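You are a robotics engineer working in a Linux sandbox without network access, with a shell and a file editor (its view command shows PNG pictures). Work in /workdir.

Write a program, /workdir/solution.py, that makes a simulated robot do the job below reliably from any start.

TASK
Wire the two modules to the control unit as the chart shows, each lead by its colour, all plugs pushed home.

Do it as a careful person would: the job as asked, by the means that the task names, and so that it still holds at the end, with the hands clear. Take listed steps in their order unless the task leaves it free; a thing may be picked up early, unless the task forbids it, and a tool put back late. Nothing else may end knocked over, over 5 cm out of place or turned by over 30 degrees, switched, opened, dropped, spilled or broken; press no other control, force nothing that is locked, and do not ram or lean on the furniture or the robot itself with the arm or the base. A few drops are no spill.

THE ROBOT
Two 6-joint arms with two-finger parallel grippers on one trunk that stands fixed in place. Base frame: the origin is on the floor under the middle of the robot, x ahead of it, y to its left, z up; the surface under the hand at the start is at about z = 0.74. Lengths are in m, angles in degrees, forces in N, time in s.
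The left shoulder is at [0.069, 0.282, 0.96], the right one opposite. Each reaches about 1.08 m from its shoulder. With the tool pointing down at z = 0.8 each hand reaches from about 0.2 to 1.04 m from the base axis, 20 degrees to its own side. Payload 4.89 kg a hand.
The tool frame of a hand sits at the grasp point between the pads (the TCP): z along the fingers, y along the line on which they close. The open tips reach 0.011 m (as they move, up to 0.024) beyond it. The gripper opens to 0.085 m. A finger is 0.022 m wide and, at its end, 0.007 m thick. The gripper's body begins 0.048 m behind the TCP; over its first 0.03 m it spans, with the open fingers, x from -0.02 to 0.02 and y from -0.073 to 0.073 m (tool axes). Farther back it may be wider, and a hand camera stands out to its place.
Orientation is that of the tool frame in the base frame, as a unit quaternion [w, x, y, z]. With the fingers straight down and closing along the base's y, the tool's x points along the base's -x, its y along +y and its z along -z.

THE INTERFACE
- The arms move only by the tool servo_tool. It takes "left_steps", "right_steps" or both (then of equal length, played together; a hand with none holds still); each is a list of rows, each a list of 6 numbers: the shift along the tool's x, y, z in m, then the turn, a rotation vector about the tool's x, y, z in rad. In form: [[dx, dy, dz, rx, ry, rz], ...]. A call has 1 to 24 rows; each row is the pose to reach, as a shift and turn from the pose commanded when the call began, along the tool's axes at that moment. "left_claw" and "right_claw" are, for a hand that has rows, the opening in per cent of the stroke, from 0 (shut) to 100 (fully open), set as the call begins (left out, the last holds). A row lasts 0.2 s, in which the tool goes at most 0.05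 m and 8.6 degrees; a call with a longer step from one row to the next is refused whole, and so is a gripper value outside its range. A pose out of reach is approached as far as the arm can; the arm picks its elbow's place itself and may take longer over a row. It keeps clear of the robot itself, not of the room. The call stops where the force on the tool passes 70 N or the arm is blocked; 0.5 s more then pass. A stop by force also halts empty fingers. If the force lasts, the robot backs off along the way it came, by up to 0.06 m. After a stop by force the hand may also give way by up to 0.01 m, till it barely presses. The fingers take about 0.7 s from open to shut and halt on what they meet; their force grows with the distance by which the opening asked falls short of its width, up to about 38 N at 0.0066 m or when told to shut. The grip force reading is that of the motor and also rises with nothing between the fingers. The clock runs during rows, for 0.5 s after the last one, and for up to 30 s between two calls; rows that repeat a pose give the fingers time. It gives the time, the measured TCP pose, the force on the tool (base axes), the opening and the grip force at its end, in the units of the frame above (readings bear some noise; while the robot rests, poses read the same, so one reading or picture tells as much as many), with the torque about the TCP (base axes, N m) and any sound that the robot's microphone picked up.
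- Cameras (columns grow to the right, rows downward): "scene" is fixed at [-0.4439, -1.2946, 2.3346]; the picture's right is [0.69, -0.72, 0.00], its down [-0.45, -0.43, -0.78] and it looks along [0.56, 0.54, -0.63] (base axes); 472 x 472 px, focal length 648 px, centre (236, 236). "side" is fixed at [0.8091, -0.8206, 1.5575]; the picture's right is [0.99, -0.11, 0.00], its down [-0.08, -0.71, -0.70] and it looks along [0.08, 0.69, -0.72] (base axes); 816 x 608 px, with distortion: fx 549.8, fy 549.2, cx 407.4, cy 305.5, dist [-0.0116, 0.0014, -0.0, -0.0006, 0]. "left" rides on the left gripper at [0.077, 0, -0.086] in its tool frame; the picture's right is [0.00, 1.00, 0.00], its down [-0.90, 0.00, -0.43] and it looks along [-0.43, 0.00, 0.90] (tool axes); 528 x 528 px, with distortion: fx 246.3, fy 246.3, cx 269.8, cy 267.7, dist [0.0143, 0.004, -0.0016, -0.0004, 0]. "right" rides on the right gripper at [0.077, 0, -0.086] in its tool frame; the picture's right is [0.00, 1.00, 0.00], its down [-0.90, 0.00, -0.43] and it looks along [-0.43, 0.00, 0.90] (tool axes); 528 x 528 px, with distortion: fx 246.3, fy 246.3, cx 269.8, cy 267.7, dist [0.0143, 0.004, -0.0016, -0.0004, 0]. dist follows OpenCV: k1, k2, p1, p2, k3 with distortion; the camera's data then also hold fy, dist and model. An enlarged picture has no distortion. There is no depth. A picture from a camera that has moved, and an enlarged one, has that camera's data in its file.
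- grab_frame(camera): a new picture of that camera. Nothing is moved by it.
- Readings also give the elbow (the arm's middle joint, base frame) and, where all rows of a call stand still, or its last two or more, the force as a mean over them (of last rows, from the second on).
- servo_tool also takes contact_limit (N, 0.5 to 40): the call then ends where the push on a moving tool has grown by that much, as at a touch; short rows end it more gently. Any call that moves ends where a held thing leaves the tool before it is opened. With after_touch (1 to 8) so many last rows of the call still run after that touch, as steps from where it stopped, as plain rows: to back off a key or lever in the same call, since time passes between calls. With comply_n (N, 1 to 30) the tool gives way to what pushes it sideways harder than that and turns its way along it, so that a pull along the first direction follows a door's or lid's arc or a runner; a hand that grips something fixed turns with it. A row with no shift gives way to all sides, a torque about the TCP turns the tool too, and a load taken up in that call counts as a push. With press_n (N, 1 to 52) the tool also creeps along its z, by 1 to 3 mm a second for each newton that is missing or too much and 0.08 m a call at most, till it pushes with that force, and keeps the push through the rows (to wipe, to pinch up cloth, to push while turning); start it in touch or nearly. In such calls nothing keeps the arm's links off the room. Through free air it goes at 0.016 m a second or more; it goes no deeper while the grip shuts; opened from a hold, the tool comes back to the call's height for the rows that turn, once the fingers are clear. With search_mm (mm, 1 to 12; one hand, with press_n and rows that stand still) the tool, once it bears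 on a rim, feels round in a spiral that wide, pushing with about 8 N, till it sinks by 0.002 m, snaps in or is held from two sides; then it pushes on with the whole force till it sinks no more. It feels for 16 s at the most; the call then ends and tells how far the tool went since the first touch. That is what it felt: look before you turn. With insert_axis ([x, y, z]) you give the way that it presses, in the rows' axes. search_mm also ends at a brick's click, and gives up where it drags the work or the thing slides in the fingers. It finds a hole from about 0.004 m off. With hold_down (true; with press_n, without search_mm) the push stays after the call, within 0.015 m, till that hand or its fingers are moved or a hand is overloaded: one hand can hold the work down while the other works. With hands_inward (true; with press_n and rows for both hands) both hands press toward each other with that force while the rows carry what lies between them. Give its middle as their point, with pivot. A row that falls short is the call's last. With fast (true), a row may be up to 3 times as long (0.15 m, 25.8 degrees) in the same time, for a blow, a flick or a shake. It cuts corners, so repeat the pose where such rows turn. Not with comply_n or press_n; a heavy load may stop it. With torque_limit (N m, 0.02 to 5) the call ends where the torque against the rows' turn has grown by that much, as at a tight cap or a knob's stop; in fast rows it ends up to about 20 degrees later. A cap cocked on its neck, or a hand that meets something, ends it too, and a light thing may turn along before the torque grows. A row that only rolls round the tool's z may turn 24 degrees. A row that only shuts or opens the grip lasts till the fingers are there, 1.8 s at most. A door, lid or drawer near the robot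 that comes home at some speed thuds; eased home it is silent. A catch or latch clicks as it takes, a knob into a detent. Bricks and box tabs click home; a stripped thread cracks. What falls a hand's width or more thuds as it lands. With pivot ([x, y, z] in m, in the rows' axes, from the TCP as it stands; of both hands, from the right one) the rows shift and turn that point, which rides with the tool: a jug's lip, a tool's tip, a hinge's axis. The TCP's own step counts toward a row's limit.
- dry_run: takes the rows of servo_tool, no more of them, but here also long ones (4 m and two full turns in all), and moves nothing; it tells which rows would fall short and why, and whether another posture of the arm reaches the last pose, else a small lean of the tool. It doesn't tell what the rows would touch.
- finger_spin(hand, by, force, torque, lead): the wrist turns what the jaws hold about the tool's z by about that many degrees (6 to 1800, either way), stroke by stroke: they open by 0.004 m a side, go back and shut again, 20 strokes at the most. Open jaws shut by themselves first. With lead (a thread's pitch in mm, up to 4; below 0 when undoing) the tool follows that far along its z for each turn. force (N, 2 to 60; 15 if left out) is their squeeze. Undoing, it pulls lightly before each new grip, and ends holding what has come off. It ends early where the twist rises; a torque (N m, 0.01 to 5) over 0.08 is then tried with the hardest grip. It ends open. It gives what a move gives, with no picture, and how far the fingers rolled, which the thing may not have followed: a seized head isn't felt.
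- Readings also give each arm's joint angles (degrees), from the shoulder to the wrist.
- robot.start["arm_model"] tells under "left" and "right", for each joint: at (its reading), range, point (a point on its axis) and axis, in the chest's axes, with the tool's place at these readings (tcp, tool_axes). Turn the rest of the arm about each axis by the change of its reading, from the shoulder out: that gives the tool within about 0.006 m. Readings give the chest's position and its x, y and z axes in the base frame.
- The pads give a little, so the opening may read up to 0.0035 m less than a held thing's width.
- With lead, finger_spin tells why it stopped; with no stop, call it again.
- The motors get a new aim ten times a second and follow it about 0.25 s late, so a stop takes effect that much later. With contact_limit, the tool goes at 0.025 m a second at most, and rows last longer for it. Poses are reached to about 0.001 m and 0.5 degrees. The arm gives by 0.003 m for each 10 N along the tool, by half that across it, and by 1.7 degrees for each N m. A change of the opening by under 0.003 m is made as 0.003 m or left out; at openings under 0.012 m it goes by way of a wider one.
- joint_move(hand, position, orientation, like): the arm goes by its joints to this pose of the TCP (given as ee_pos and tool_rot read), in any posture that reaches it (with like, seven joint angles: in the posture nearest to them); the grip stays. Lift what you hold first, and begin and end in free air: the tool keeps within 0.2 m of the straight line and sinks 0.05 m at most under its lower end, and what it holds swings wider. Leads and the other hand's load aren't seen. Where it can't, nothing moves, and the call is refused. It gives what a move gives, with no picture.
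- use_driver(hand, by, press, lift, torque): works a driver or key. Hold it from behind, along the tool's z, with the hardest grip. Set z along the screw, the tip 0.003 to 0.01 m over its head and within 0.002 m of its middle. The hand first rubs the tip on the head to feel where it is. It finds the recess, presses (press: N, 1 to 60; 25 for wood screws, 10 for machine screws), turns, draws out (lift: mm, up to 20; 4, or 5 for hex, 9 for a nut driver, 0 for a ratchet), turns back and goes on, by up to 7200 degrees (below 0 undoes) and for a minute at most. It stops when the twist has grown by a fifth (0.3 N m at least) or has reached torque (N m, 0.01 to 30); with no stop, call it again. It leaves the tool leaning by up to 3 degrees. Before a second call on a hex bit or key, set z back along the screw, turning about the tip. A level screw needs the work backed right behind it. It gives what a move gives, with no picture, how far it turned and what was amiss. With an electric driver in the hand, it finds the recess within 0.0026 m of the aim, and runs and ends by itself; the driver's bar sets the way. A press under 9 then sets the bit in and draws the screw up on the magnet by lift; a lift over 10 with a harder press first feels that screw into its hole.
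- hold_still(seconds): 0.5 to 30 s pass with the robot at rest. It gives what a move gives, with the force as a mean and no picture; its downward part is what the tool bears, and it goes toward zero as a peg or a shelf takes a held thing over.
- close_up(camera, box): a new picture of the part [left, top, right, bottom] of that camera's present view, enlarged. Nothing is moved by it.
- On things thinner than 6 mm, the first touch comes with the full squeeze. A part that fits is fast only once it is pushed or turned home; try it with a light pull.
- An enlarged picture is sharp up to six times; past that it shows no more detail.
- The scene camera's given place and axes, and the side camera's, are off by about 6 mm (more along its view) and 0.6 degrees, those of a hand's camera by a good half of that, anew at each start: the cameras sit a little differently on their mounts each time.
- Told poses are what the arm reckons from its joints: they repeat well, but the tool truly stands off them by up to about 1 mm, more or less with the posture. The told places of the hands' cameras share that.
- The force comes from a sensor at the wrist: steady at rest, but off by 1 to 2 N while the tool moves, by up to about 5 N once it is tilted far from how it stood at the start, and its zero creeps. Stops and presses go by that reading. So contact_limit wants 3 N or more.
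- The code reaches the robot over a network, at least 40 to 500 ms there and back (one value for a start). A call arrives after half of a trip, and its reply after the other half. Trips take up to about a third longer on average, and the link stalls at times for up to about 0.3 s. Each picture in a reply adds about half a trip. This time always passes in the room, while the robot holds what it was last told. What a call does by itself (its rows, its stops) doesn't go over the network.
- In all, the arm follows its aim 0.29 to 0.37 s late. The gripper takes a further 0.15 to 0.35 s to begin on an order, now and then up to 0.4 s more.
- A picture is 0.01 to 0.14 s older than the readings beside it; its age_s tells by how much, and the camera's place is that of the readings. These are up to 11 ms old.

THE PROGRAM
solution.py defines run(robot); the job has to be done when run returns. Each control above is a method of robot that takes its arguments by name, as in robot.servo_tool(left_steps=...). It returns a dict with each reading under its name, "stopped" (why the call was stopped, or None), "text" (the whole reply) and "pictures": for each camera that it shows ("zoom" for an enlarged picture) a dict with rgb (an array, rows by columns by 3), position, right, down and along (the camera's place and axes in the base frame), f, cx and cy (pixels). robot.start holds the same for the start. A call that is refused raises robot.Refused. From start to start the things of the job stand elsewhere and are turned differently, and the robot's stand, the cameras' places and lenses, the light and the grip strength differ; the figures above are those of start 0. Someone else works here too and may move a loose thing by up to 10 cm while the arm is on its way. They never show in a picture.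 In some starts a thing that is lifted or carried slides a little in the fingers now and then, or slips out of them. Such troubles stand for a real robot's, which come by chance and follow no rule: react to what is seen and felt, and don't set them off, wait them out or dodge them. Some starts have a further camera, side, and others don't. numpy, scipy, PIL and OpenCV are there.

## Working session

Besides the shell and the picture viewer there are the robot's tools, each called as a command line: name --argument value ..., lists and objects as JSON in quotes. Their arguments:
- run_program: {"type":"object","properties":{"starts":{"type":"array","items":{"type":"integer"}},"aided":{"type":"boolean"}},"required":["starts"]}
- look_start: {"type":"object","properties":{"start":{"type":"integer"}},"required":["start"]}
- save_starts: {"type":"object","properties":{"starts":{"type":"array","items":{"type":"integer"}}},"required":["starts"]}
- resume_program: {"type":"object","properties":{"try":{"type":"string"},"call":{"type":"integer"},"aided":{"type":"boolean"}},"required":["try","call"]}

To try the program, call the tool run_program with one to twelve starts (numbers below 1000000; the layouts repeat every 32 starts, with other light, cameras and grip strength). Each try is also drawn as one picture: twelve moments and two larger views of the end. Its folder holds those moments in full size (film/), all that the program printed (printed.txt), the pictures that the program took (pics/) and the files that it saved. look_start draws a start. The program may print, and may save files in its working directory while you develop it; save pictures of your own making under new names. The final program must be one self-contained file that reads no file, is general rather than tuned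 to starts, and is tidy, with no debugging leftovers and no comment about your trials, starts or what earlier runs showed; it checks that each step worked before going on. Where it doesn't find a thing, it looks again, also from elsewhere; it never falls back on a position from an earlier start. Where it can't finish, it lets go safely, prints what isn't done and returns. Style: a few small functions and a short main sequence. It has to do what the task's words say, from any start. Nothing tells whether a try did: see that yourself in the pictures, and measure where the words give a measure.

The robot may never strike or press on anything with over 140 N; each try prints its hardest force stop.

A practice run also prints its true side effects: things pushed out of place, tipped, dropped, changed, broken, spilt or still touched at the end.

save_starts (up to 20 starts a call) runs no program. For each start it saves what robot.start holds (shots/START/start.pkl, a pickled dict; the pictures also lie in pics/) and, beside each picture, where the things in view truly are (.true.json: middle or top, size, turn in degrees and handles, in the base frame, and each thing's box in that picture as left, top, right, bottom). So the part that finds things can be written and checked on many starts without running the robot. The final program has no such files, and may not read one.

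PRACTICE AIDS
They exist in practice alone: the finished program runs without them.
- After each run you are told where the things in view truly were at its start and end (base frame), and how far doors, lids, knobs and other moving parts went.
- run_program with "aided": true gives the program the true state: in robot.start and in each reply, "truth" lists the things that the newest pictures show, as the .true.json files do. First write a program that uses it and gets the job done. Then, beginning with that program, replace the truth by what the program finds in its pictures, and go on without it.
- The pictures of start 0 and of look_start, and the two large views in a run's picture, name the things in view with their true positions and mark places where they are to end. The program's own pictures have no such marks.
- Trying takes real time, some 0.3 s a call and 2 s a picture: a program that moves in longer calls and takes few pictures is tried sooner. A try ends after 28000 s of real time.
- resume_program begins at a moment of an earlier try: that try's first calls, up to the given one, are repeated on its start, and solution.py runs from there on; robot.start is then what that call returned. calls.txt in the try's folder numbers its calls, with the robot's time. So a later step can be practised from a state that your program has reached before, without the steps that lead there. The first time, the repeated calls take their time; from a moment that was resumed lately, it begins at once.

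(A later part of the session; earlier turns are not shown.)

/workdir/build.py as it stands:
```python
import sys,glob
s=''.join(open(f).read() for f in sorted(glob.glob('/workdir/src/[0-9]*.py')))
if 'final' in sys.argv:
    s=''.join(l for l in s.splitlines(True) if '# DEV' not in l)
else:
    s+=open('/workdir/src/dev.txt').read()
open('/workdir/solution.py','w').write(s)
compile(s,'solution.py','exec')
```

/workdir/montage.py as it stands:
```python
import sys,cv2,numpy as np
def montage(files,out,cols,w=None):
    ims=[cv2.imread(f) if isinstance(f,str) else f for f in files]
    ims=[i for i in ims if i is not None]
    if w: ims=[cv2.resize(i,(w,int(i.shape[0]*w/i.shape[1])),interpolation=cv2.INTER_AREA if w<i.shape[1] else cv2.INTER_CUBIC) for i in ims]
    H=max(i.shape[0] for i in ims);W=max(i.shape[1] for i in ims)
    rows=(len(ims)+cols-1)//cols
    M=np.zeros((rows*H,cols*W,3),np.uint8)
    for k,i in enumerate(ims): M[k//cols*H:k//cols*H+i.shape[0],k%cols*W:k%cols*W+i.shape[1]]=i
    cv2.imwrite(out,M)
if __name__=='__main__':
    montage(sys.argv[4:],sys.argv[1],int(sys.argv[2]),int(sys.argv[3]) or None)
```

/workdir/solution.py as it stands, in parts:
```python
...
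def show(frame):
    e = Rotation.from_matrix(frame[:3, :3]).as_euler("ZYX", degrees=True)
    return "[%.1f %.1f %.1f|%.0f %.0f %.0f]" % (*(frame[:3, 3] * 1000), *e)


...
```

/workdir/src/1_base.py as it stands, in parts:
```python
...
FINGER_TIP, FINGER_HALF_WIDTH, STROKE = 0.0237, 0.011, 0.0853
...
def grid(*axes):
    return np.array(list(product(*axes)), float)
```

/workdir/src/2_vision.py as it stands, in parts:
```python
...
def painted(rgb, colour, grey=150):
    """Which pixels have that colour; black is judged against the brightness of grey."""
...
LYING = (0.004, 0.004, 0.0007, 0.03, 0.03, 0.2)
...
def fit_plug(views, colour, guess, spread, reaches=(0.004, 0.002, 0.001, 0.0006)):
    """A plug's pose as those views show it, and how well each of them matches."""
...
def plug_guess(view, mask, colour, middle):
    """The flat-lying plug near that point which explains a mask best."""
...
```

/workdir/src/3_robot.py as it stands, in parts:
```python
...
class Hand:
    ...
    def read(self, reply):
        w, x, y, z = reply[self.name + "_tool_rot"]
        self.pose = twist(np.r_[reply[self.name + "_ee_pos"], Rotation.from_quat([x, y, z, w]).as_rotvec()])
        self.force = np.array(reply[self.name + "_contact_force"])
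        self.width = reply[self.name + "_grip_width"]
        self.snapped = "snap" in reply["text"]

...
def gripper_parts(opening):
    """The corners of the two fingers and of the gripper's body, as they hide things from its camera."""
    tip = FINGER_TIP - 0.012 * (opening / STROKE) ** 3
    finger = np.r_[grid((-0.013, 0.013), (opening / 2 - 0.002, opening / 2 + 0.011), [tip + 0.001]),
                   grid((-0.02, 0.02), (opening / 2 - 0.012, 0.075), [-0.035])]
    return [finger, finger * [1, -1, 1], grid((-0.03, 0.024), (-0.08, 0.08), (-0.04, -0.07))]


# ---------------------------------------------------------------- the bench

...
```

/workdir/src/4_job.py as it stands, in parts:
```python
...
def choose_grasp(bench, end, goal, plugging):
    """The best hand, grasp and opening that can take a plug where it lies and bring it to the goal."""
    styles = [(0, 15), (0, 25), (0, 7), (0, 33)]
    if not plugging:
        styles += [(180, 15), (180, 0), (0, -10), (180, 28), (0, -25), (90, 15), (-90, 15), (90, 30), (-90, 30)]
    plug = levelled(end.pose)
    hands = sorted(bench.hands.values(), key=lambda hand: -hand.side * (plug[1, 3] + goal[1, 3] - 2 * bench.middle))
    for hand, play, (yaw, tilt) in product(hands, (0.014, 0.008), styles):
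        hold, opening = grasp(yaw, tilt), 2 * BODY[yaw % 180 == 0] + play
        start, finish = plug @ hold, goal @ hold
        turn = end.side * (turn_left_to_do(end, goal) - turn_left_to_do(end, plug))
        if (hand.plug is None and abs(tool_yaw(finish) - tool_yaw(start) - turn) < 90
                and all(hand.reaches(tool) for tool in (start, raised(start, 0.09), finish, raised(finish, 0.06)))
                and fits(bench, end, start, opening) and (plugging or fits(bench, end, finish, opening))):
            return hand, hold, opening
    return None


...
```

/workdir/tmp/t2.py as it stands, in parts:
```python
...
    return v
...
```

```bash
    note("  examine", end, show(flat), np.round(flat_share, 2), *([] if plug is flat else [show(plug), np.round(share, 2)]))  # DEV
    if share[0] < 0.45:
        raise Retry(f"the {end} isn't where it was")
    return plug


def measure_hold(end):
    """Measures how the plug sits in the fingers."""
    hand = end.hand
    expected = hand.pose @ hand.plug
    view = hand.look(expected[:3, 3], 0.024)
    tries = [fit_plug([view], end.colour, expected, HELD, (0.003, 0.0015, 0.0008, 0.0005))]
    if tries[0][1][0] < 0.45:
        tries += [fit_plug([view], end.colour, expected @ pose((x, 0, z), pitch=pitch), HELD)
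                  for x, z, pitch in product((-0.004, 0.004), (-0.003, 0.002), (-12, 12))]
    plug, shares = max(tries, key=lambda result: result[1][0])
    note("  hold", show(inverse(expected) @ plug), round(shares[0], 2), len(tries), "width", hand.width)  # DEV
    if shares[0] < 0.3:
        raise Retry(f"the {end} isn't seen in the fingers")
    hand.plug = inverse(hand.pose) @ plug


def take(bench, end, goal, plugging):
    """Looks at a plug from close by and grips it, fit for that goal. Tells whether any grasp fits."""
    for height, reach in ((0.09, 0.08), (0.035, 0.04), (0.035, 0.04), (0.035, 0.04)):
        choice = choose_grasp(bench, end, goal, plugging)
        if choice is None:
            return False
        hand, hold, opening = choice
        bench.go(hand, raised(levelled(end.pose) @ hold, height), opening)
        view = hand.look(end.pose[:3, 3], reach)
        before, end.pose = end.pose, examine(bench, end, view, reach + 0.02)
        if height < 0.05 and apart(before, end.pose) < 0.004:
            break
    plug = levelled(end.pose)
    beside = apply(placed(plug, (*plug[:2, 3], BENCH + CABLE / 2)),
                   grid(np.linspace(-0.014, 0.014, 8), np.r_[-0.024:-0.0135:0.002, 0.014:0.0245:0.002], [0]))
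    floor = BENCH + 0.001 + CABLE * (view.shows_lead(beside).sum() > 2)
    tool = raised(plug @ hold, max(0, floor - apply(plug @ hold, gripper_points(0.017))[:8, 2].min()))
    hand.feel_to(tool)
    hand.grip(0)
    hand.plug, end.hand = inverse(hand.pose) @ plug, hand
    note("  gripped", hand.name, hand.width, "off", show(inverse(plug) @ hand.pose @ inverse(hold)), hand.force, "yaw", round(tool_yaw(hold)), "tilt", round(np.degrees(np.arccos(-hold[2, 2]))), "floor", round(floor - BENCH, 4))  # DEV
    if abs(hand.width - 2 * np.abs(hold[:3, 1]) @ BODY) > 0.0025:
        let_go(end)
        raise Retry(f"the fingers didn't close on the {end}")
    return True


def let_go(end, relief=(0, 0, 0)):
    """Opens the fingers, giving way by the relief, and lifts the hand off."""
    hand = end.hand
    end.pose, end.hand, hand.plug = hand.pose @ hand.plug, None, None
    hand.shift(relief, opening=max(hand.width + 0.011, 0.028))
    hand.move(raised(hand.pose, 0.07), step=0.025)


def carry(end, *goals):
    """Moves a held plug through these poses."""
    hand = end.hand
    hand.move(*[goal @ inverse(hand.plug) for goal in goals], step=0.025)
    if hand.width < 0.012:
        raise Retry(f"the {end} slipped out")


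def lay(end, goal):
    """Carries a held plug over the other leads and sets it down."""
    hand = end.hand
    carry(end, raised(hand.pose @ hand.plug, 0.035), raised(goal, 0.035), raised(goal, 0.01))
    hand.feel_to(goal @ inverse(hand.plug))
    let_go(end)


def set_down(bench, end):
    """Frees the hand that holds, or has lost, this plug."""
    hand = end.hand
    if hand is None:
        return
    plug = hand.pose @ hand.plug
    try:
        if hand.width > 0.012 and plug[2, 3] > BENCH + 0.015:
            x = min(plug[0, 3], bench.face(plug[1, 3] - 0.05, plug[1, 3] + 0.05) - 0.085)
            carry(end, placed(plug, (x, *plug[1:3, 3])))
            hand.feel_to(raised(hand.pose, BENCH + BODY[2] - plug[2, 3]))
    except Retry as trouble:
        print(trouble)
    let_go(end)


# ---------------------------------------------------------------- rearranging leads

def segment_distance(point, starts, finish):
    along = np.clip(((point - starts) * (finish - starts)).sum(1) / ((finish - starts) ** 2).sum(1), 0, 1)
    return np.linalg.norm(point - starts - along[:, None] * (finish - starts), axis=1)


def crowding(bench, end, places):
    """A cost for laying a plug at these places (x, y): on other leads, near other plugs or at the bench's edge."""
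    view = bench.overviews[LEFT if places[:, 1].mean() > bench.middle else RIGHT]
    footprint = grid(np.linspace(-0.018, 0.018, 13), np.linspace(-0.02, 0.02, 5), [BENCH + CABLE / 2])
    cost = 0.6 * view.shows_lead(np.pad(places, ((0, 0), (0, 1)))[:, None] + footprint).mean(1)
    cost += 4 * np.maximum(bench.edge + 0.04 - places[:, 0], 0)
    for other in bench.lying(end):
        cost += 4 * np.maximum(0.048 - np.linalg.norm(places - other.pose[:2, 3], axis=1), 0)
    return cost


def relocate(bench, end, places, yaws, costs):
    """Lays a plug at the cheapest of these places (x, y) to which a hand can bring it."""
    for index in np.argsort(costs)[:80:4]:
        goal = pose((*places[index], BENCH + BODY[2]), yaws[index])
        if take(bench, end, goal, False):
            note("  lay", end, show(goal), "cost", round(costs[index], 3))  # DEV
            lay(end, goal)
            return
    raise Retry(f"no hand can get at the {end}")


def under_short_lead(bench, end, places):
    """How deep these places (x, y) lie in the area that the short lead on that side will span."""
    outermost = bench.seat(bench.leads[0][0] if end.side == LEFT else bench.leads[1][1])
    beyond = end.side * (places[:, 1] - outermost[1, 3])
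    return np.maximum(np.minimum(0.14 - (outermost[0, 3] - places[:, 0]), 0.055 - beyond), 0)


def move_out(bench, end):
    """Lays a long lead's plug outside the short lead's span, so that its own lead covers no other plug."""
    here = end.pose[:2, 3]
    places = here + grid(np.arange(-0.22, 0.02, 0.005), end.side * np.arange(-0.04, 0.11, 0.01))
    behind = np.array([np.mean([here[0], end.other.pose[0, 3]]), here[1] - 0.33 * end.side])
    costs = 3 * under_short_lead(bench, end, places) + crowding(bench, end, places)
    costs += 0.25 * np.linalg.norm(places - here, axis=1) + np.maximum(end.side * (places[:, 1] - here[1]), 0)
    for other in bench.lying(end):
        costs += 4 * np.maximum(0.035 - segment_distance(other.pose[:2, 3], places, behind), 0)
    relocate(bench, end, places, np.degrees(np.arctan2(*(places - behind).T[::-1])), costs)


def clear_front(bench):
    """Moves those plugs of the long leads that the short leads would cover, the foremost first."""
    ends = [end for end in bench.ends if end.colour not in SHORT_LEADS]
    tries = dict.fromkeys(ends, 0)
    survey(bench, ends)
    while in_the_way := [end for end in ends if end.seen and tries[end] < 2 and
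                         under_short_lead(bench, end, end.pose[None, :2, 3])[0] > 0.018 + 0.02 * tries[end]]:
        end = min(in_the_way, key=lambda end: end.pose[0, 3])
        note("== clear", end, show(end.pose))  # DEV
        try:
            move_out(bench, end)
            tries[end] += 1
        except Retry as trouble:
            print(trouble)
            set_down(bench, end)
            tries[end] += 0.5
        survey(bench, [end])


def make_ready(bench, end):
    """Lays a plug so that a hand can take it the right way for its socket."""
    plug, seat = levelled(end.pose), bench.seat(end)
    turn = turn_left_to_do(end, plug)
    y = np.clip(np.clip(plug[1, 3], seat[1, 3] - 0.38, seat[1, 3] + 0.38), bench.middle - 0.42, bench.middle + 0.42)
    face = bench.face(y - 0.1, y + 0.1)
    wish = np.array([np.clip(plug[0, 3], face - 0.13, face - 0.08), y])
    places = wish + grid(np.arange(-0.04, 0.011, 0.005), np.arange(-0.08, 0.081, 0.01))
    costs = np.linalg.norm(places - wish, axis=1) + crowding(bench, end, places)
    if end.other.home:
        anchor = bench.seat(end.other)
        costs += 3 * np.maximum(np.linalg.norm(places - anchor[:2, 3], axis=1) - max(apart(plug, anchor), 0.18), 0)
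    note("make_ready", end, show(plug), "turn", round(turn))  # DEV
    yaw = end.side * np.clip(turn, 0, 45 if end.other.home and end.colour in SHORT_LEADS else 80)
    relocate(bench, end, places, np.full(len(places), yaw), costs)


def fetch(bench, end):
    """Gets a plug into a hand, held the right way for its socket."""
    for _ in range(3):
        if turn_left_to_do(end, end.pose) < 135 and take(bench, end, bench.seat(end), True):
            return
        make_ready(bench, end)
        survey(bench, [end])
    raise Retry(f"the {end} can't be taken the right way")


# ---------------------------------------------------------------- plugging in

def locate_box(bench, hand, end):
    """Looks at an end's box; returns the picture and the plug's pose when home, as this hand sees it."""
    box = bench.boxes[end.box]
    view = hand.look(apply(box, (0, 0.7 * LABELS[end.box][end.socket][0], SOCKET_HEIGHT)), 0.09)
    seen, share = fit_box(view, end.box, box)
    note("  box", end.box, show(inverse(box) @ seen), round(share, 2))  # DEV
    if share < 0.15:
        seen = search_box(hand.look(), end.box, box[1, 3])
        if seen is None:
            raise Retry(f"box {end.box} isn't where it was")
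    bench.boxes[end.box] = placed(seen, (*seen[:2, 3], BENCH))
    return view, end.seat(seen)


def bring_to_socket(bench, end):
    """Carries a held plug to just before its socket; returns the plug's pose when home."""
    hand, plug = end.hand, end.hand.pose @ end.hand.plug
    over = bench.seat(end) @ pose((-0.045, 0, 0.06))
    x = bench.face(plug[1, 3], over[1, 3]) - 0.065
    lifted = placed(plug, (*plug[:2, 3], max(plug[2, 3], over[2, 3] - 0.02)))
    other = bench.hands[-hand.side]
    if other.plug is None and hand.side * (over[1, 3] - other.pose[1, 3]) < 0.4:
        other.park()
    carry(end, lifted, placed(lifted, (min(x, plug[0, 3]), *lifted[1:3, 3])),
          placed(over, (min(x, over[0, 3]), *over[1:3, 3])), over)
    _, seat = locate_box(bench, hand, end)
    before = seat @ pose((-NOSE[end.colour] - 0.014, 0, 0))
    carry(end, raised(before, 0.05), before)
    return seat


def line_up(end, seat):
    """Sets a held plug's nose just before its socket."""
    hand = end.hand
    goal = seat @ pose((-NOSE[end.colour] - 0.003, 0, 0))
    for _ in range(3):
        before = hand.plug
        measure_hold(end)
        for _ in range(3):
            carry(end, goal)
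            off = untwist(inverse(goal) @ hand.pose @ hand.plug)
            if np.abs(off[1:3]).max() < 0.0005:
                break
        if np.linalg.norm(untwist(inverse(before) @ hand.plug) / np.repeat([0.004, 0.08], 3)) < 1:
            break
    note("  lined up", np.round(off * 1000, 1))  # DEV


def push_home(end, seat):
    """Pushes a lined-up plug in till it snaps; a box that slides is followed to the rail. Tells if it snapped."""
    hand, axis, zero = end.hand, seat[:3, 0], end.hand.force

    def way_to_go():
        return (seat[:3, 3] - (hand.pose @ hand.plug)[:3, 3]) @ axis

    hand.shift(axis * (way_to_go() - 0.004))
    for _ in range(30):
        force = hand.force - zero
        push = -force @ axis
        note("    push", round(way_to_go() * 1000, 1), np.round(force, 1), hand.snapped, hand.width)  # DEV
        if hand.snapped:
            hand.shift(axis * 0.0015)
            return True
        if push > 52 or (push > 14 and way_to_go() > NOSE[end.colour] - 0.0025) or hand.width < 0.012:
            break
        if hand.shift(axis * 0.003 + 0.0001 * (force + push * axis)):
            break
    return False


def is_home(bench, hand, end):
    """Whether a look shows the plug flush in its socket."""
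    view, seat = locate_box(bench, hand, end)
    plug, shares = fit_plug([view], end.colour, seat, (0.004, 0.0005, 0.0005, 0.02, 0.02, 0.02))
    note("  is_home", end, show(inverse(seat) @ plug), round(shares[0], 2))  # DEV
    return shares[0] > 0.25 and (inverse(seat) @ plug)[0, 3] > -0.002


def plug_in(bench, end):
    """Puts a held plug into its socket and lets go of it."""
    hand = end.hand
    seat = bring_to_socket(bench, end)
    for _ in range(3):
        line_up(end, seat)
        if push_home(end, seat):
            break
        hand.shift(-0.025 * seat[:3, 0])
    else:
        raise Retry(f"the {end} didn't snap in")
    let_go(end, 0.00025 * max(-hand.force @ seat[:3, 0] - 5, 0) * -seat[:3, 0])
    end.home = True
    is_home(bench, hand, end)  # DEV


def connect(bench, end, look_first=False):
    """Gets one end of a lead home, with fresh looks and tries as needed."""
    for attempt in range(5):
        note("== connect", end, attempt)  # DEV
        try:
            if end.hand is None:
                if (attempt or look_first or not end.seen) and not survey(bench, [end]):
                    raise Retry(f"the {end} isn't seen")
                fetch(bench, end)
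            plug_in(bench, end)
            return
        except Retry as trouble:
            print(trouble)
            set_down(bench, end)


def match_blue_ends(bench, end):
    """Tugs at a held blue plug to see which of the far plugs hangs on its lead."""
    far = [other for other in bench.ends if other.colour == "blue" and other.side != end.side and other.loose]
    if len(far) < 2:
        return
    survey(bench, far)
    before = [other.pose for other in far]
    for _ in range(6):
        plug = end.hand.pose @ end.hand.plug
        carry(end, pose((0, 0.02 * end.side, 0)) @ placed(plug, (*plug[:2, 3], max(plug[2, 3], BENCH + 0.014))))
        survey(bench, far)
        ways = [apart(old, other.pose) for old, other in zip(before, far)]
        note("  tug", np.round(ways, 4))  # DEV
        if max(ways) > 0.008 and max(ways) > 3 * min(ways):
            if far[int(np.argmax(ways))] is not end.other:
                far[0].pose, far[1].pose = far[1].pose, far[0].pose
            return
    raise Retry("the blue leads can't be told apart")


def wire_blue_lead(bench, lead):
    """Takes both ends of a blue lead, so that neither strays or is mistaken, and plugs in the right one first."""
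    left, right = lead
    for attempt in range(4):
        note("== blue lead", left, attempt)  # DEV
        try:
            rivals = [end for end in bench.ends if end.colour == "blue" and end.side == LEFT and end.loose]
            survey(bench, rivals)
            for end, plug in zip(rivals, sorted((end.pose for end in rivals), key=lambda plug: plug[1, 3])):
                end.pose = plug
            fetch(bench, left)
            match_blue_ends(bench, left)
            survey(bench, [right])
            fetch(bench, right)
            plug = left.hand.pose @ left.hand.plug
            x = min(plug[0, 3], bench.face(bench.middle, plug[1, 3]) - 0.1)
            y = np.clip(plug[1, 3], bench.seat(right)[1, 3] + 0.3, bench.seat(right)[1, 3] + 0.38)
            carry(left, raised(plug, 0.04), pose((x, y, BENCH + 0.06), 70))
            break
        except Retry as trouble:
            print(trouble)
            set_down(bench, right)
            set_down(bench, left)
    connect(bench, right)
    connect(bench, left)


def wire_short_lead(bench, lead):
    """Brings a short lead round from beside its module, outer plug first, with the other trailing."""
    first, second = sorted(lead, key=lambda end: end.box != "unit")
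    survey(bench, lead)
    if abs(first.pose[1, 3] - bench.middle) < abs(second.pose[1, 3] - bench.middle):
        first.pose, second.pose = second.pose, first.pose
    connect(bench, first)
    if first.home:
        second.pose = bench.seat(first) @ pose((-0.1, 0.15 * second.side, 0))
    connect(bench, second, look_first=True)


def run(robot):
    bench = Bench(robot)
    red, black, orange, link_between_modules, link_to_unit = bench.leads
    find_boxes(bench)
    clear_front(bench)
    wire_short_lead(bench, red)
    wire_short_lead(bench, black)
    connect(bench, orange[0], look_first=True)
    wire_blue_lead(bench, link_between_modules)
    wire_blue_lead(bench, link_to_unit)
    connect(bench, orange[1], look_first=True)
    for hand in bench.hands.values():
        hand.park()
    for end in bench.ends:
        if not end.home:
            print(f"Not done: the {end} isn't home.")
E
cat > src/dev.txt <<'E'



# ---- development aids
import time, collections
DEV = {"calls": 0, "time": collections.Counter(), "sim": 0, "pic": ""}


def show(frame):
    e = Rotation.from_matrix(frame[:3, :3]).as_euler("ZYX", degrees=True)
    return "[%.1f %.1f %.1f|%.0f %.0f %.0f]" % (*(frame[:3, 3] * 1000), *e)


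def note(*items):
    import re
    print("#%d" % DEV["calls"], re.sub(r"np\.float64\(([^)]*)\)", r"\1", " ".join(str(i) for i in items)).replace("'", ""), flush=True)


class Spy:
    def __init__(self, robot):
        self.robot, self.start, self.Refused = robot, robot.start, robot.Refused

    def __getattr__(self, name):
        def call(**kw):
            DEV["calls"] += 1
            if DEV["calls"] > 800:
                raise SystemError("too many calls")
            t = time.time()
            reply = getattr(self.robot, name)(**kw)
            DEV["time"][name] += round(time.time() - t, 1)
            if "heard" in reply["text"] and "snap" not in reply["text"]:
                note("   HEARD", reply["text"][reply["text"].index("heard"):][:60].replace("\n", " "))
            if name in ("grab_frame", "close_up"):
                import os
                from PIL import Image
                os.makedirs("calls", exist_ok=True)
                for picture in reply["pictures"].values():
                    Image.fromarray(picture["rgb"]).save("calls/%03d.jpg" % DEV["calls"], quality=88)
            return reply
        return call


real_run = run


def run(robot):
    import builtins, io, contextlib, traceback, warnings
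    warnings.simplefilter("ignore")
    t = time.time()
    with open("log.txt", "w", buffering=1) as f, contextlib.redirect_stdout(f):
        try:
            real_run(Spy(robot))
        except Exception:
            traceback.print_exc(file=f)
        note("real time", time.strftime("%H:%M:%S", time.gmtime(t)), round(time.time() - t), {k: round(v) for k, v in DEV["time"].items()})
    lines = open("log.txt").read().split("\n")
    print("\n".join([l[:150] for l in lines if l and not l.startswith("#")][-6:]), lines[-2])
E
python3 build.py; cat > tmp/t2.py <<'E'
import sys,pickle,json,time,glob;sys.path.insert(0,'/workdir')
from solution import *
from PIL import Image
st=pickle.load(open('shots/0/start.pkl','rb'))
class R: start=st
b=Bench(R); b.boxes={'unit':pose((.8704,.0002,BENCH)),'A':pose((.8246,.2193,BENCH),2),'B':pose((.8701,-.2172,BENCH))}; b.edge=.598
errs={'left':np.array([8.8,0.6,0.4,1.7,-6.4,-3.3])/1000,'right':np.array([-1.8,4,-1.3,-.8,-1.4,-10.4])/1000}
def load(f,h,w):
    d=json.load(open(f[:-4]+'.json')); d['rgb']=np.array(Image.open(f).convert('RGB')); v=View(d,errs[h])
    tool=v.told@inverse(b.hands[1 if h=='left' else -1].mount)
    v.gripper=[apply(tool,p) for p in gripper_parts(w)]
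    return v
ims=[]
for n,h,w in (('034_left','left',STROKE),('173_left','left',STROKE),('346_left','left',STROKE),('573_right','right',STROKE),('466_zoom','left',.031),('562_zoom','right',.031)):
    v=load(f'runs/008_start0/pics/{n}.png',h,w); t=time.time()
    print(n,{c:[(show(p),round(float(s),2)) for p,s in plugs_in(b,v,c,v.point_at((264,230),BENCH),.32 if w>.05 else .06)] for c in NOSE},round(time.time()-t,1))
    im=v.rgb[...,::-1].copy(); im[v.clear_of([])==0]+=[0,70,0]; ims.append(np.clip(im,0,255).astype(np.uint8))
from montage import montage
montage(ims,'tmp/m.png',3,400)
E
python3 tmp/t2.py
```

```text
034_left {'blue': [('[791.7 348.9 746.9|91 0 -2]', 0.94), ('[752.4 316.4 745.6|78 2 -4]', 0.95)], 'red': [('[812.5 465.7 747.9|-148 1 -6]', 0.81)], 'orange': [('[761.1 191.3 747.3|93 -2 -2]', 0.88)], 'black': []} 1.0
173_left {'blue': [('[697.7 305.9 747.9|95 9 4]', 0.95), ('[752.3 316.1 745.6|78 2 -3]', 0.95)], 'red': [('[812.4 465.2 747.8|-147 -1 -6]', 0.84)], 'orange': [('[705.3 253.1 748.4|101 -1 -0]', 0.78)], 'black': []} 0.9
346_left {'blue': [('[679.2 304.8 746.8|96 7 1]', 0.95), ('[689.9 354.5 746.8|97 2 -4]', 0.95)], 'red': [('[812.0 465.3 747.8|-148 -1 -5]', 0.88)], 'orange': [('[686.4 250.2 747.3|100 0 -2]', 0.78)], 'black': []} 0.8
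573_right {'blue': [('[679.1 -276.4 746.3|-88 1 4]', 1.0)], 'red': [], 'orange': [('[755.6 -337.1 747.6|-97 8 1]', 0.91)], 'black': [('[845.0 -500.6 747.5|60 -1 -2]', 0.84), ('[783.4 -393.6 747.2|-118 2 4]', 0.91)]} 0.9
466_zoom {'blue': [], 'red': [('[740.5 197.0 749.4|63 1 0]', 0.95)], 'orange': [], 'black': []} 0.3
562_zoom {'blue': [], 'red': [], 'orange': [], 'black': [('[917.2 -433.6 748.6|142 1 2]', 0.71)]} 0.2
```

View /workdir/tmp/m.png

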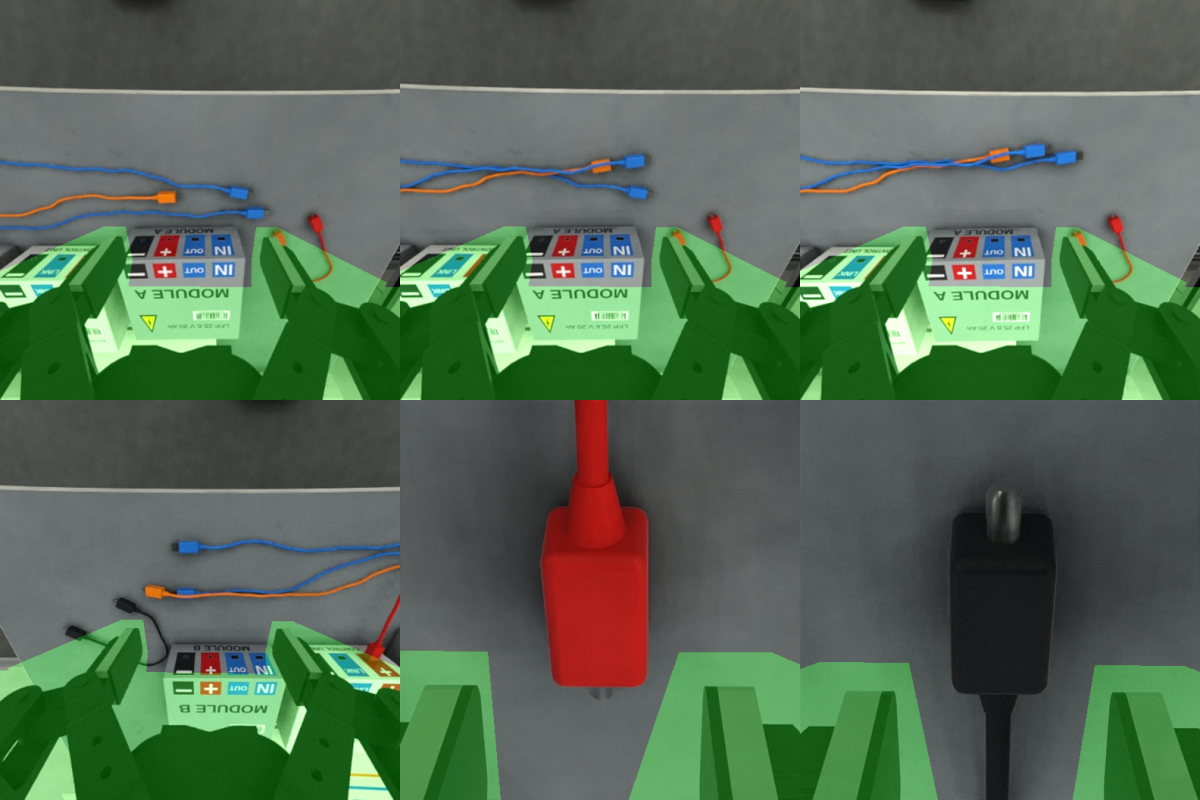

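```bash
cd /workdir; python3 - <<'E'
p='src/3_robot.py'; s=open(p).read()
old=s[s.index('    tip = FINGER_TIP - 0.012'):s.index('# ---------------------------------------------------------------- the bench')]
new='''    inner, tip = opening / 2 - 0.001, FINGER_TIP - 0.012 * (opening / STROKE) ** 3
    pad = np.r_[grid((-0.012, 0.011), (inner, inner + 0.01), [tip]),
                grid((-0.012, 0.012), (inner, inner + 0.016), [tip - 0.04])]
    links = np.r_[grid((-0.02, 0.012), (inner - 0.003, inner + 0.025), [tip - 0.035]),
                  grid((-0.03, 0.018), (0.015, 0.075), [-0.055])]
    body = grid((-0.03, 0.01), (-0.06, 0.06), (-0.048, -0.07))
    return [pad, links, pad * [1, -1, 1], links * [1, -1, 1], body]


'''
s=s.replace(old,new).replace("The corners of the two fingers and of the gripper's body, as","The corners of the gripper's pads, links and body, as")
open(p,'w').write(s)
E
python3 build.py; cat >> tmp/t2.py <<'E'
v=load('runs/008_start0/pics/573_right.png','right',STROKE)
mask=painted(v.rgb,'blue').astype(np.float32)
sc,g=plug_guess(v,mask,'blue',np.array([.758,-.283,.748])); print(sc,show(g)); print(fit_plug([v],'blue',g,LYING)[1])
E
python3 tmp/t2.py
```

```text
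034_left {'blue': [('[791.7 348.9 746.9|91 0 -2]', 0.94), ('[752.4 316.4 745.6|78 2 -4]', 0.95)], 'red': [('[812.5 465.7 747.9|-148 1 -6]', 0.81)], 'orange': [('[761.1 191.3 747.3|93 -2 -2]', 0.88)], 'black': []} 1.0
173_left {'blue': [('[697.7 305.9 747.9|95 9 4]', 0.95), ('[752.3 316.1 745.6|78 2 -3]', 0.95)], 'red': [('[812.4 465.2 747.8|-147 -1 -6]', 0.84)], 'orange': [('[705.3 253.1 748.4|101 -1 -0]', 0.78)], 'black': []} 1.0
346_left {'blue': [('[679.2 304.8 746.8|96 7 1]', 0.95), ('[689.9 354.5 746.8|97 2 -4]', 0.95)], 'red': [('[812.0 465.3 747.8|-148 -1 -5]', 0.88)], 'orange': [('[686.4 250.2 747.3|100 0 -2]', 0.78)], 'black': []} 0.9
573_right {'blue': [('[679.1 -276.4 746.3|-88 1 4]', 1.0)], 'red': [], 'orange': [('[755.6 -337.1 747.6|-97 8 1]', 0.91)], 'black': [('[845.4 -501.1 746.9|-119 2 2]', 0.89), ('[783.4 -393.6 747.2|-118 2 4]', 0.91)]} 1.0
466_zoom {'blue': [], 'red': [('[740.5 197.0 749.4|63 1 0]', 0.95)], 'orange': [], 'black': []} 0.3
562_zoom {'blue': [], 'red': [], 'orange': [], 'black': [('[917.2 -433.6 748.6|142 1 2]', 0.71)]} 0.2
0.6848484 [758.0 -283.0 748.0|-80 0 0]
[np.float64(0.5151515151515151)]
```

View /workdir/tmp/m.png

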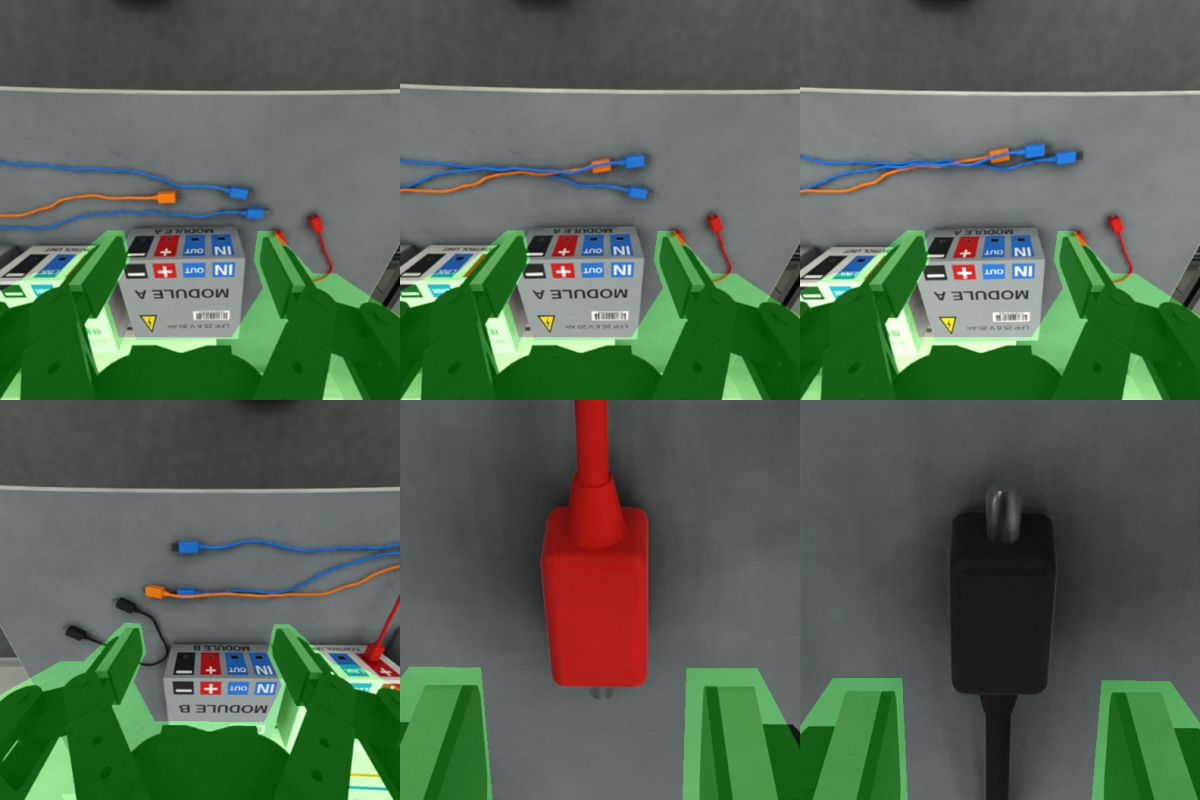

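run_program --starts '[0,1,2]'

```text
start 0: the program ran to its end; ended at 52 s after 27 calls; force stops 0; side effects: none; picture: runs/009_start0/film.png
truly, at the start (base frame, m): red lead middle [0.912, 0.479, 0.744]; red plug middle [0.811, 0.463, 0.748], turned 119.0 degrees; red plug middle [0.846, 0.402, 0.748], turned 119.0 degrees; blue lead middle [0.81, 0.064, 0.743]; blue plug middle [0.79, 0.349, 0.748], turned 2.0 degrees; blue plug middle [0.847, -0.22, 0.748], turned -170.0 degrees; black lead middle [0.97, -0.521, 0.744]; black plug middle [0.917, -0.434, 0.748], turned 52.0 degrees; black plug middle [0.873, -0.489, 0.748], turned 52.0 degrees; blue lead middle [0.71, 0.032, 0.743]; blue plug middle [0.751, 0.316, 0.748], turned -10.0 degrees; blue plug middle [0.671, -0.252, 0.748], turned 172.0 degrees; orange lead middle [0.794, -0.091, 0.743]; orange plug middle [0.761, 0.191, 0.748], turned 3.0 degrees; orange plug middle [0.84, -0.372, 0.748], turned -170.0 degrees; first string module middle [0.925, 0.222, 0.786], turned -88.0 degrees
truly, at the end (base frame, m): red lead middle [0.912, 0.479, 0.744]; red plug middle [0.811, 0.463, 0.748], turned 119.0 degrees; red plug middle [0.846, 0.402, 0.748], turned 119.0 degrees; blue lead middle [0.81, 0.064, 0.743]; blue plug middle [0.79, 0.349, 0.748], turned 2.0 degrees; blue plug middle [0.847, -0.22, 0.748], turned -170.0 degrees; black lead middle [0.97, -0.521, 0.744]; black plug middle [0.917, -0.434, 0.748], turned 52.0 degrees; black plug middle [0.873, -0.489, 0.748], turned 52.0 degrees; blue lead middle [0.71, 0.032, 0.743]; blue plug middle [0.751, 0.316, 0.748], turned -10.0 degrees; blue plug middle [0.671, -0.252, 0.748], turned 172.0 degrees; orange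 lead middle [0.794, -0.091, 0.743]; orange plug middle [0.761, 0.191, 0.748], turned 3.0 degrees; orange plug middle [0.84, -0.372, 0.748], turned -170.0 degrees; first string module middle [0.925, 0.222, 0.786], turned -88.0 degrees
    parts = [grid((-x, x), (-y, y), [z]) for z, x, y in sections]
             ~~~~^^^^^^^^^^^^^^^^^^^^^^^
  File "solution.py", line 108, in grid
    return np.array(list(product(*axes)), float)
           ~~~~~~~~^^^^^^^^^^^^^^^^^^^^^^^^^^^^^
ValueError: setting an array element with a sequence. The requested array has an inhomogeneous shape after 2 dimensions. The detected shape was (4, 3) #27 real time 14:16:40 57 {servo_tool: 39, grab_frame: 4, close_up: 6}

start 1: the program ran to its end; ended at 49 s after 27 calls; force stops 0; side effects: none; picture: runs/009_start1/film.png
truly, at the start (base frame, m): red lead middle [0.925, 0.476, 0.744]; red plug middle [0.826, 0.5, 0.748], turned 97.0 degrees; red plug middle [0.834, 0.43, 0.748], turned 97.0 degrees; blue lead middle [0.784, 0.145, 0.743]; blue plug middle [0.77, 0.431, 0.748], turned 3.0 degrees; blue plug middle [0.795, -0.142, 0.748], turned -177.0 degrees; black lead middle [0.948, -0.358, 0.744]; black plug middle [0.846, -0.368, 0.748], turned 116.0 degrees; black plug middle [0.877, -0.431, 0.748], turned 116.0 degrees; blue lead middle [0.698, 0.163, 0.744]; blue plug middle [0.712, 0.449, 0.748], turned -3.0 degrees; blue plug middle [0.697, -0.123, 0.748], turned -177.0 degrees; orange lead middle [0.697, -0.003, 0.743]; orange plug middle [0.744, 0.278, 0.748], turned -9.0 degrees; orange plug middle [0.653, -0.284, 0.748], turned 171.0 degrees; second string module middle [0.952, -0.162, 0.786], turned -90.0 degrees
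truly, at the end (base frame, m): red lead middle [0.925, 0.476, 0.744]; red plug middle [0.826, 0.5, 0.748], turned 97.0 degrees; red plug middle [0.834, 0.43, 0.748], turned 97.0 degrees; blue lead middle [0.784, 0.145, 0.743]; blue plug middle [0.77, 0.431, 0.748], turned 3.0 degrees; blue plug middle [0.795, -0.142, 0.748], turned -177.0 degrees; black lead middle [0.948, -0.358, 0.744]; black plug middle [0.846, -0.368, 0.748], turned 116.0 degrees; black plug middle [0.877, -0.431, 0.748], turned 116.0 degrees; blue lead middle [0.698, 0.163, 0.744]; blue plug middle [0.712, 0.449, 0.748], turned -3.0 degrees; blue plug middle [0.697, -0.123, 0.748], turned -177.0 degrees; orange lead middle [0.697, -0.003, 0.743]; orange plug middle [0.744, 0.278, 0.748], turned -9.0 degrees; orange plug middle [0.653, -0.284, 0.748], turned 171.0 degrees; first string module middle [0.95, 0.255, 0.786], turned -92.0 degrees
    parts = [grid((-x, x), (-y, y), [z]) for z, x, y in sections]
             ~~~~^^^^^^^^^^^^^^^^^^^^^^^
  File "solution.py", line 108, in grid
    return np.array(list(product(*axes)), float)
           ~~~~~~~~^^^^^^^^^^^^^^^^^^^^^^^^^^^^^
ValueError: setting an array element with a sequence. The requested array has an inhomogeneous shape after 2 dimensions. The detected shape was (4, 3) #27 real time 14:16:40 54 {servo_tool: 37, grab_frame: 4, close_up: 6}

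start 2: the program ran to its end; ended at 50 s after 27 calls; force stops 0; side effects: none; picture: runs/009_start2/film.png
truly, at the start (base frame, m): red lead middle [0.989, 0.462, 0.744]; red plug middle [0.919, 0.535, 0.748], turned 63.0 degrees; red plug middle [0.888, 0.472, 0.748], turned 63.0 degrees; blue lead middle [0.764, 0.189, 0.744]; blue plug middle [0.76, 0.475, 0.748], turned 2.0 degrees; blue plug middle [0.779, -0.097, 0.748], turned -171.0 degrees; black lead middle [1.034, -0.4, 0.744]; black plug middle [0.97, -0.32, 0.748], turned 59.0 degrees; black plug middle [0.934, -0.38, 0.748], turned 59.0 degrees; blue lead middle [0.664, 0.102, 0.743]; blue plug middle [0.68, 0.388, 0.748], turned -3.0 degrees; blue plug middle [0.649, -0.184, 0.748], turned 177.0 degrees; orange lead middle [0.772, 0.012, 0.743]; orange plug middle [0.816, 0.294, 0.748], turned -8.0 degrees; orange plug middle [0.729, -0.27, 0.748], turned 171.0 degrees; first string module middle [0.957, 0.321, 0.787], turned -86.0 degrees
truly, at the end (base frame, m): red lead middle [0.989, 0.462, 0.744]; red plug middle [0.919, 0.535, 0.748], turned 63.0 degrees; red plug middle [0.888, 0.472, 0.748], turned 63.0 degrees; blue lead middle [0.764, 0.189, 0.744]; blue plug middle [0.76, 0.475, 0.748], turned 2.0 degrees; blue plug middle [0.779, -0.097, 0.748], turned -171.0 degrees; black lead middle [1.034, -0.4, 0.744]; black plug middle [0.97, -0.32, 0.748], turned 59.0 degrees; black plug middle [0.934, -0.38, 0.748], turned 59.0 degrees; blue lead middle [0.664, 0.102, 0.743]; blue plug middle [0.68, 0.388, 0.748], turned -3.0 degrees; blue plug middle [0.649, -0.184, 0.748], turned 177.0 degrees; orange lead middle [0.772, 0.012, 0.743]; orange plug middle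 [0.816, 0.294, 0.748], turned -8.0 degrees; orange plug middle [0.729, -0.27, 0.748], turned 171.0 degrees; second string module middle [0.926, -0.109, 0.786], turned -85.0 degrees
    parts = [grid((-x, x), (-y, y), [z]) for z, x, y in sections]
             ~~~~^^^^^^^^^^^^^^^^^^^^^^^
  File "solution.py", line 108, in grid
    return np.array(list(product(*axes)), float)
           ~~~~~~~~^^^^^^^^^^^^^^^^^^^^^^^^^^^^^
ValueError: setting an array element with a sequence. The requested array has an inhomogeneous shape after 2 dimensions. The detected shape was (4, 3) #27 real time 14:16:40 55 {servo_tool: 37, grab_frame: 4, close_up: 6}
```

```bash
cd /workdir; sed -i 's/2 \* BODY\[yaw % 180 == 0\] + play/2 * BODY[0 if yaw % 180 else 1] + play/' src/4_job.py; python3 build.py; grep -h -E "calibrated|search_box" runs/009*/log.txt | cut -c1-300; python3 -m pyflakes solution.py 2>&1 | head
```

```text
#22 calibrated [1.   0.9  0.97 0.87 1.   0.76 0.98 1.  ] {unit: [869.9 0.3 740.0|0 0 0], A: [824.7 219.3 740.0|2 0 0], B: [869.9 -217.4 740.0|0 0 0]} [array([ 8.2,  0.7,  0.5,  1.7, -3.5, -6.6]), array([-1.5,  3.7, -1.3, -0.8, -3.1, -8.3])]
#22 calibrated [1.   0.98 1.   0.86 1.   0.99 1.   1.  ] {unit: [870.1 50.0 740.0|-0 0 0], A: [849.7 258.7 740.0|-2 0 0], B: [852.4 -161.9 740.0|0 0 0]} [array([ 1.1,  0.9, -9.7,  0.1, -3.5, -4.1]), array([ 2.7, -1.6, -7.3,  0.1,  0.3, -1.6])]
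#23 calibrated [0.96 0.71 1.   0.98 1.   0.96 1.   1.  ] {unit: [869.5 99.8 740.0|0 0 0], A: [857.8 313.4 740.0|4 0 0], B: [826.0 -118.3 740.0|5 0 0]} [array([  5.5,   4.2,  -5.8,  -0.2, -14.9,  -1.4]), array([-2.1, -0.9, -5.7, -0. , -1.4, -0.6])]
python3.13: No module named pyflakes
```

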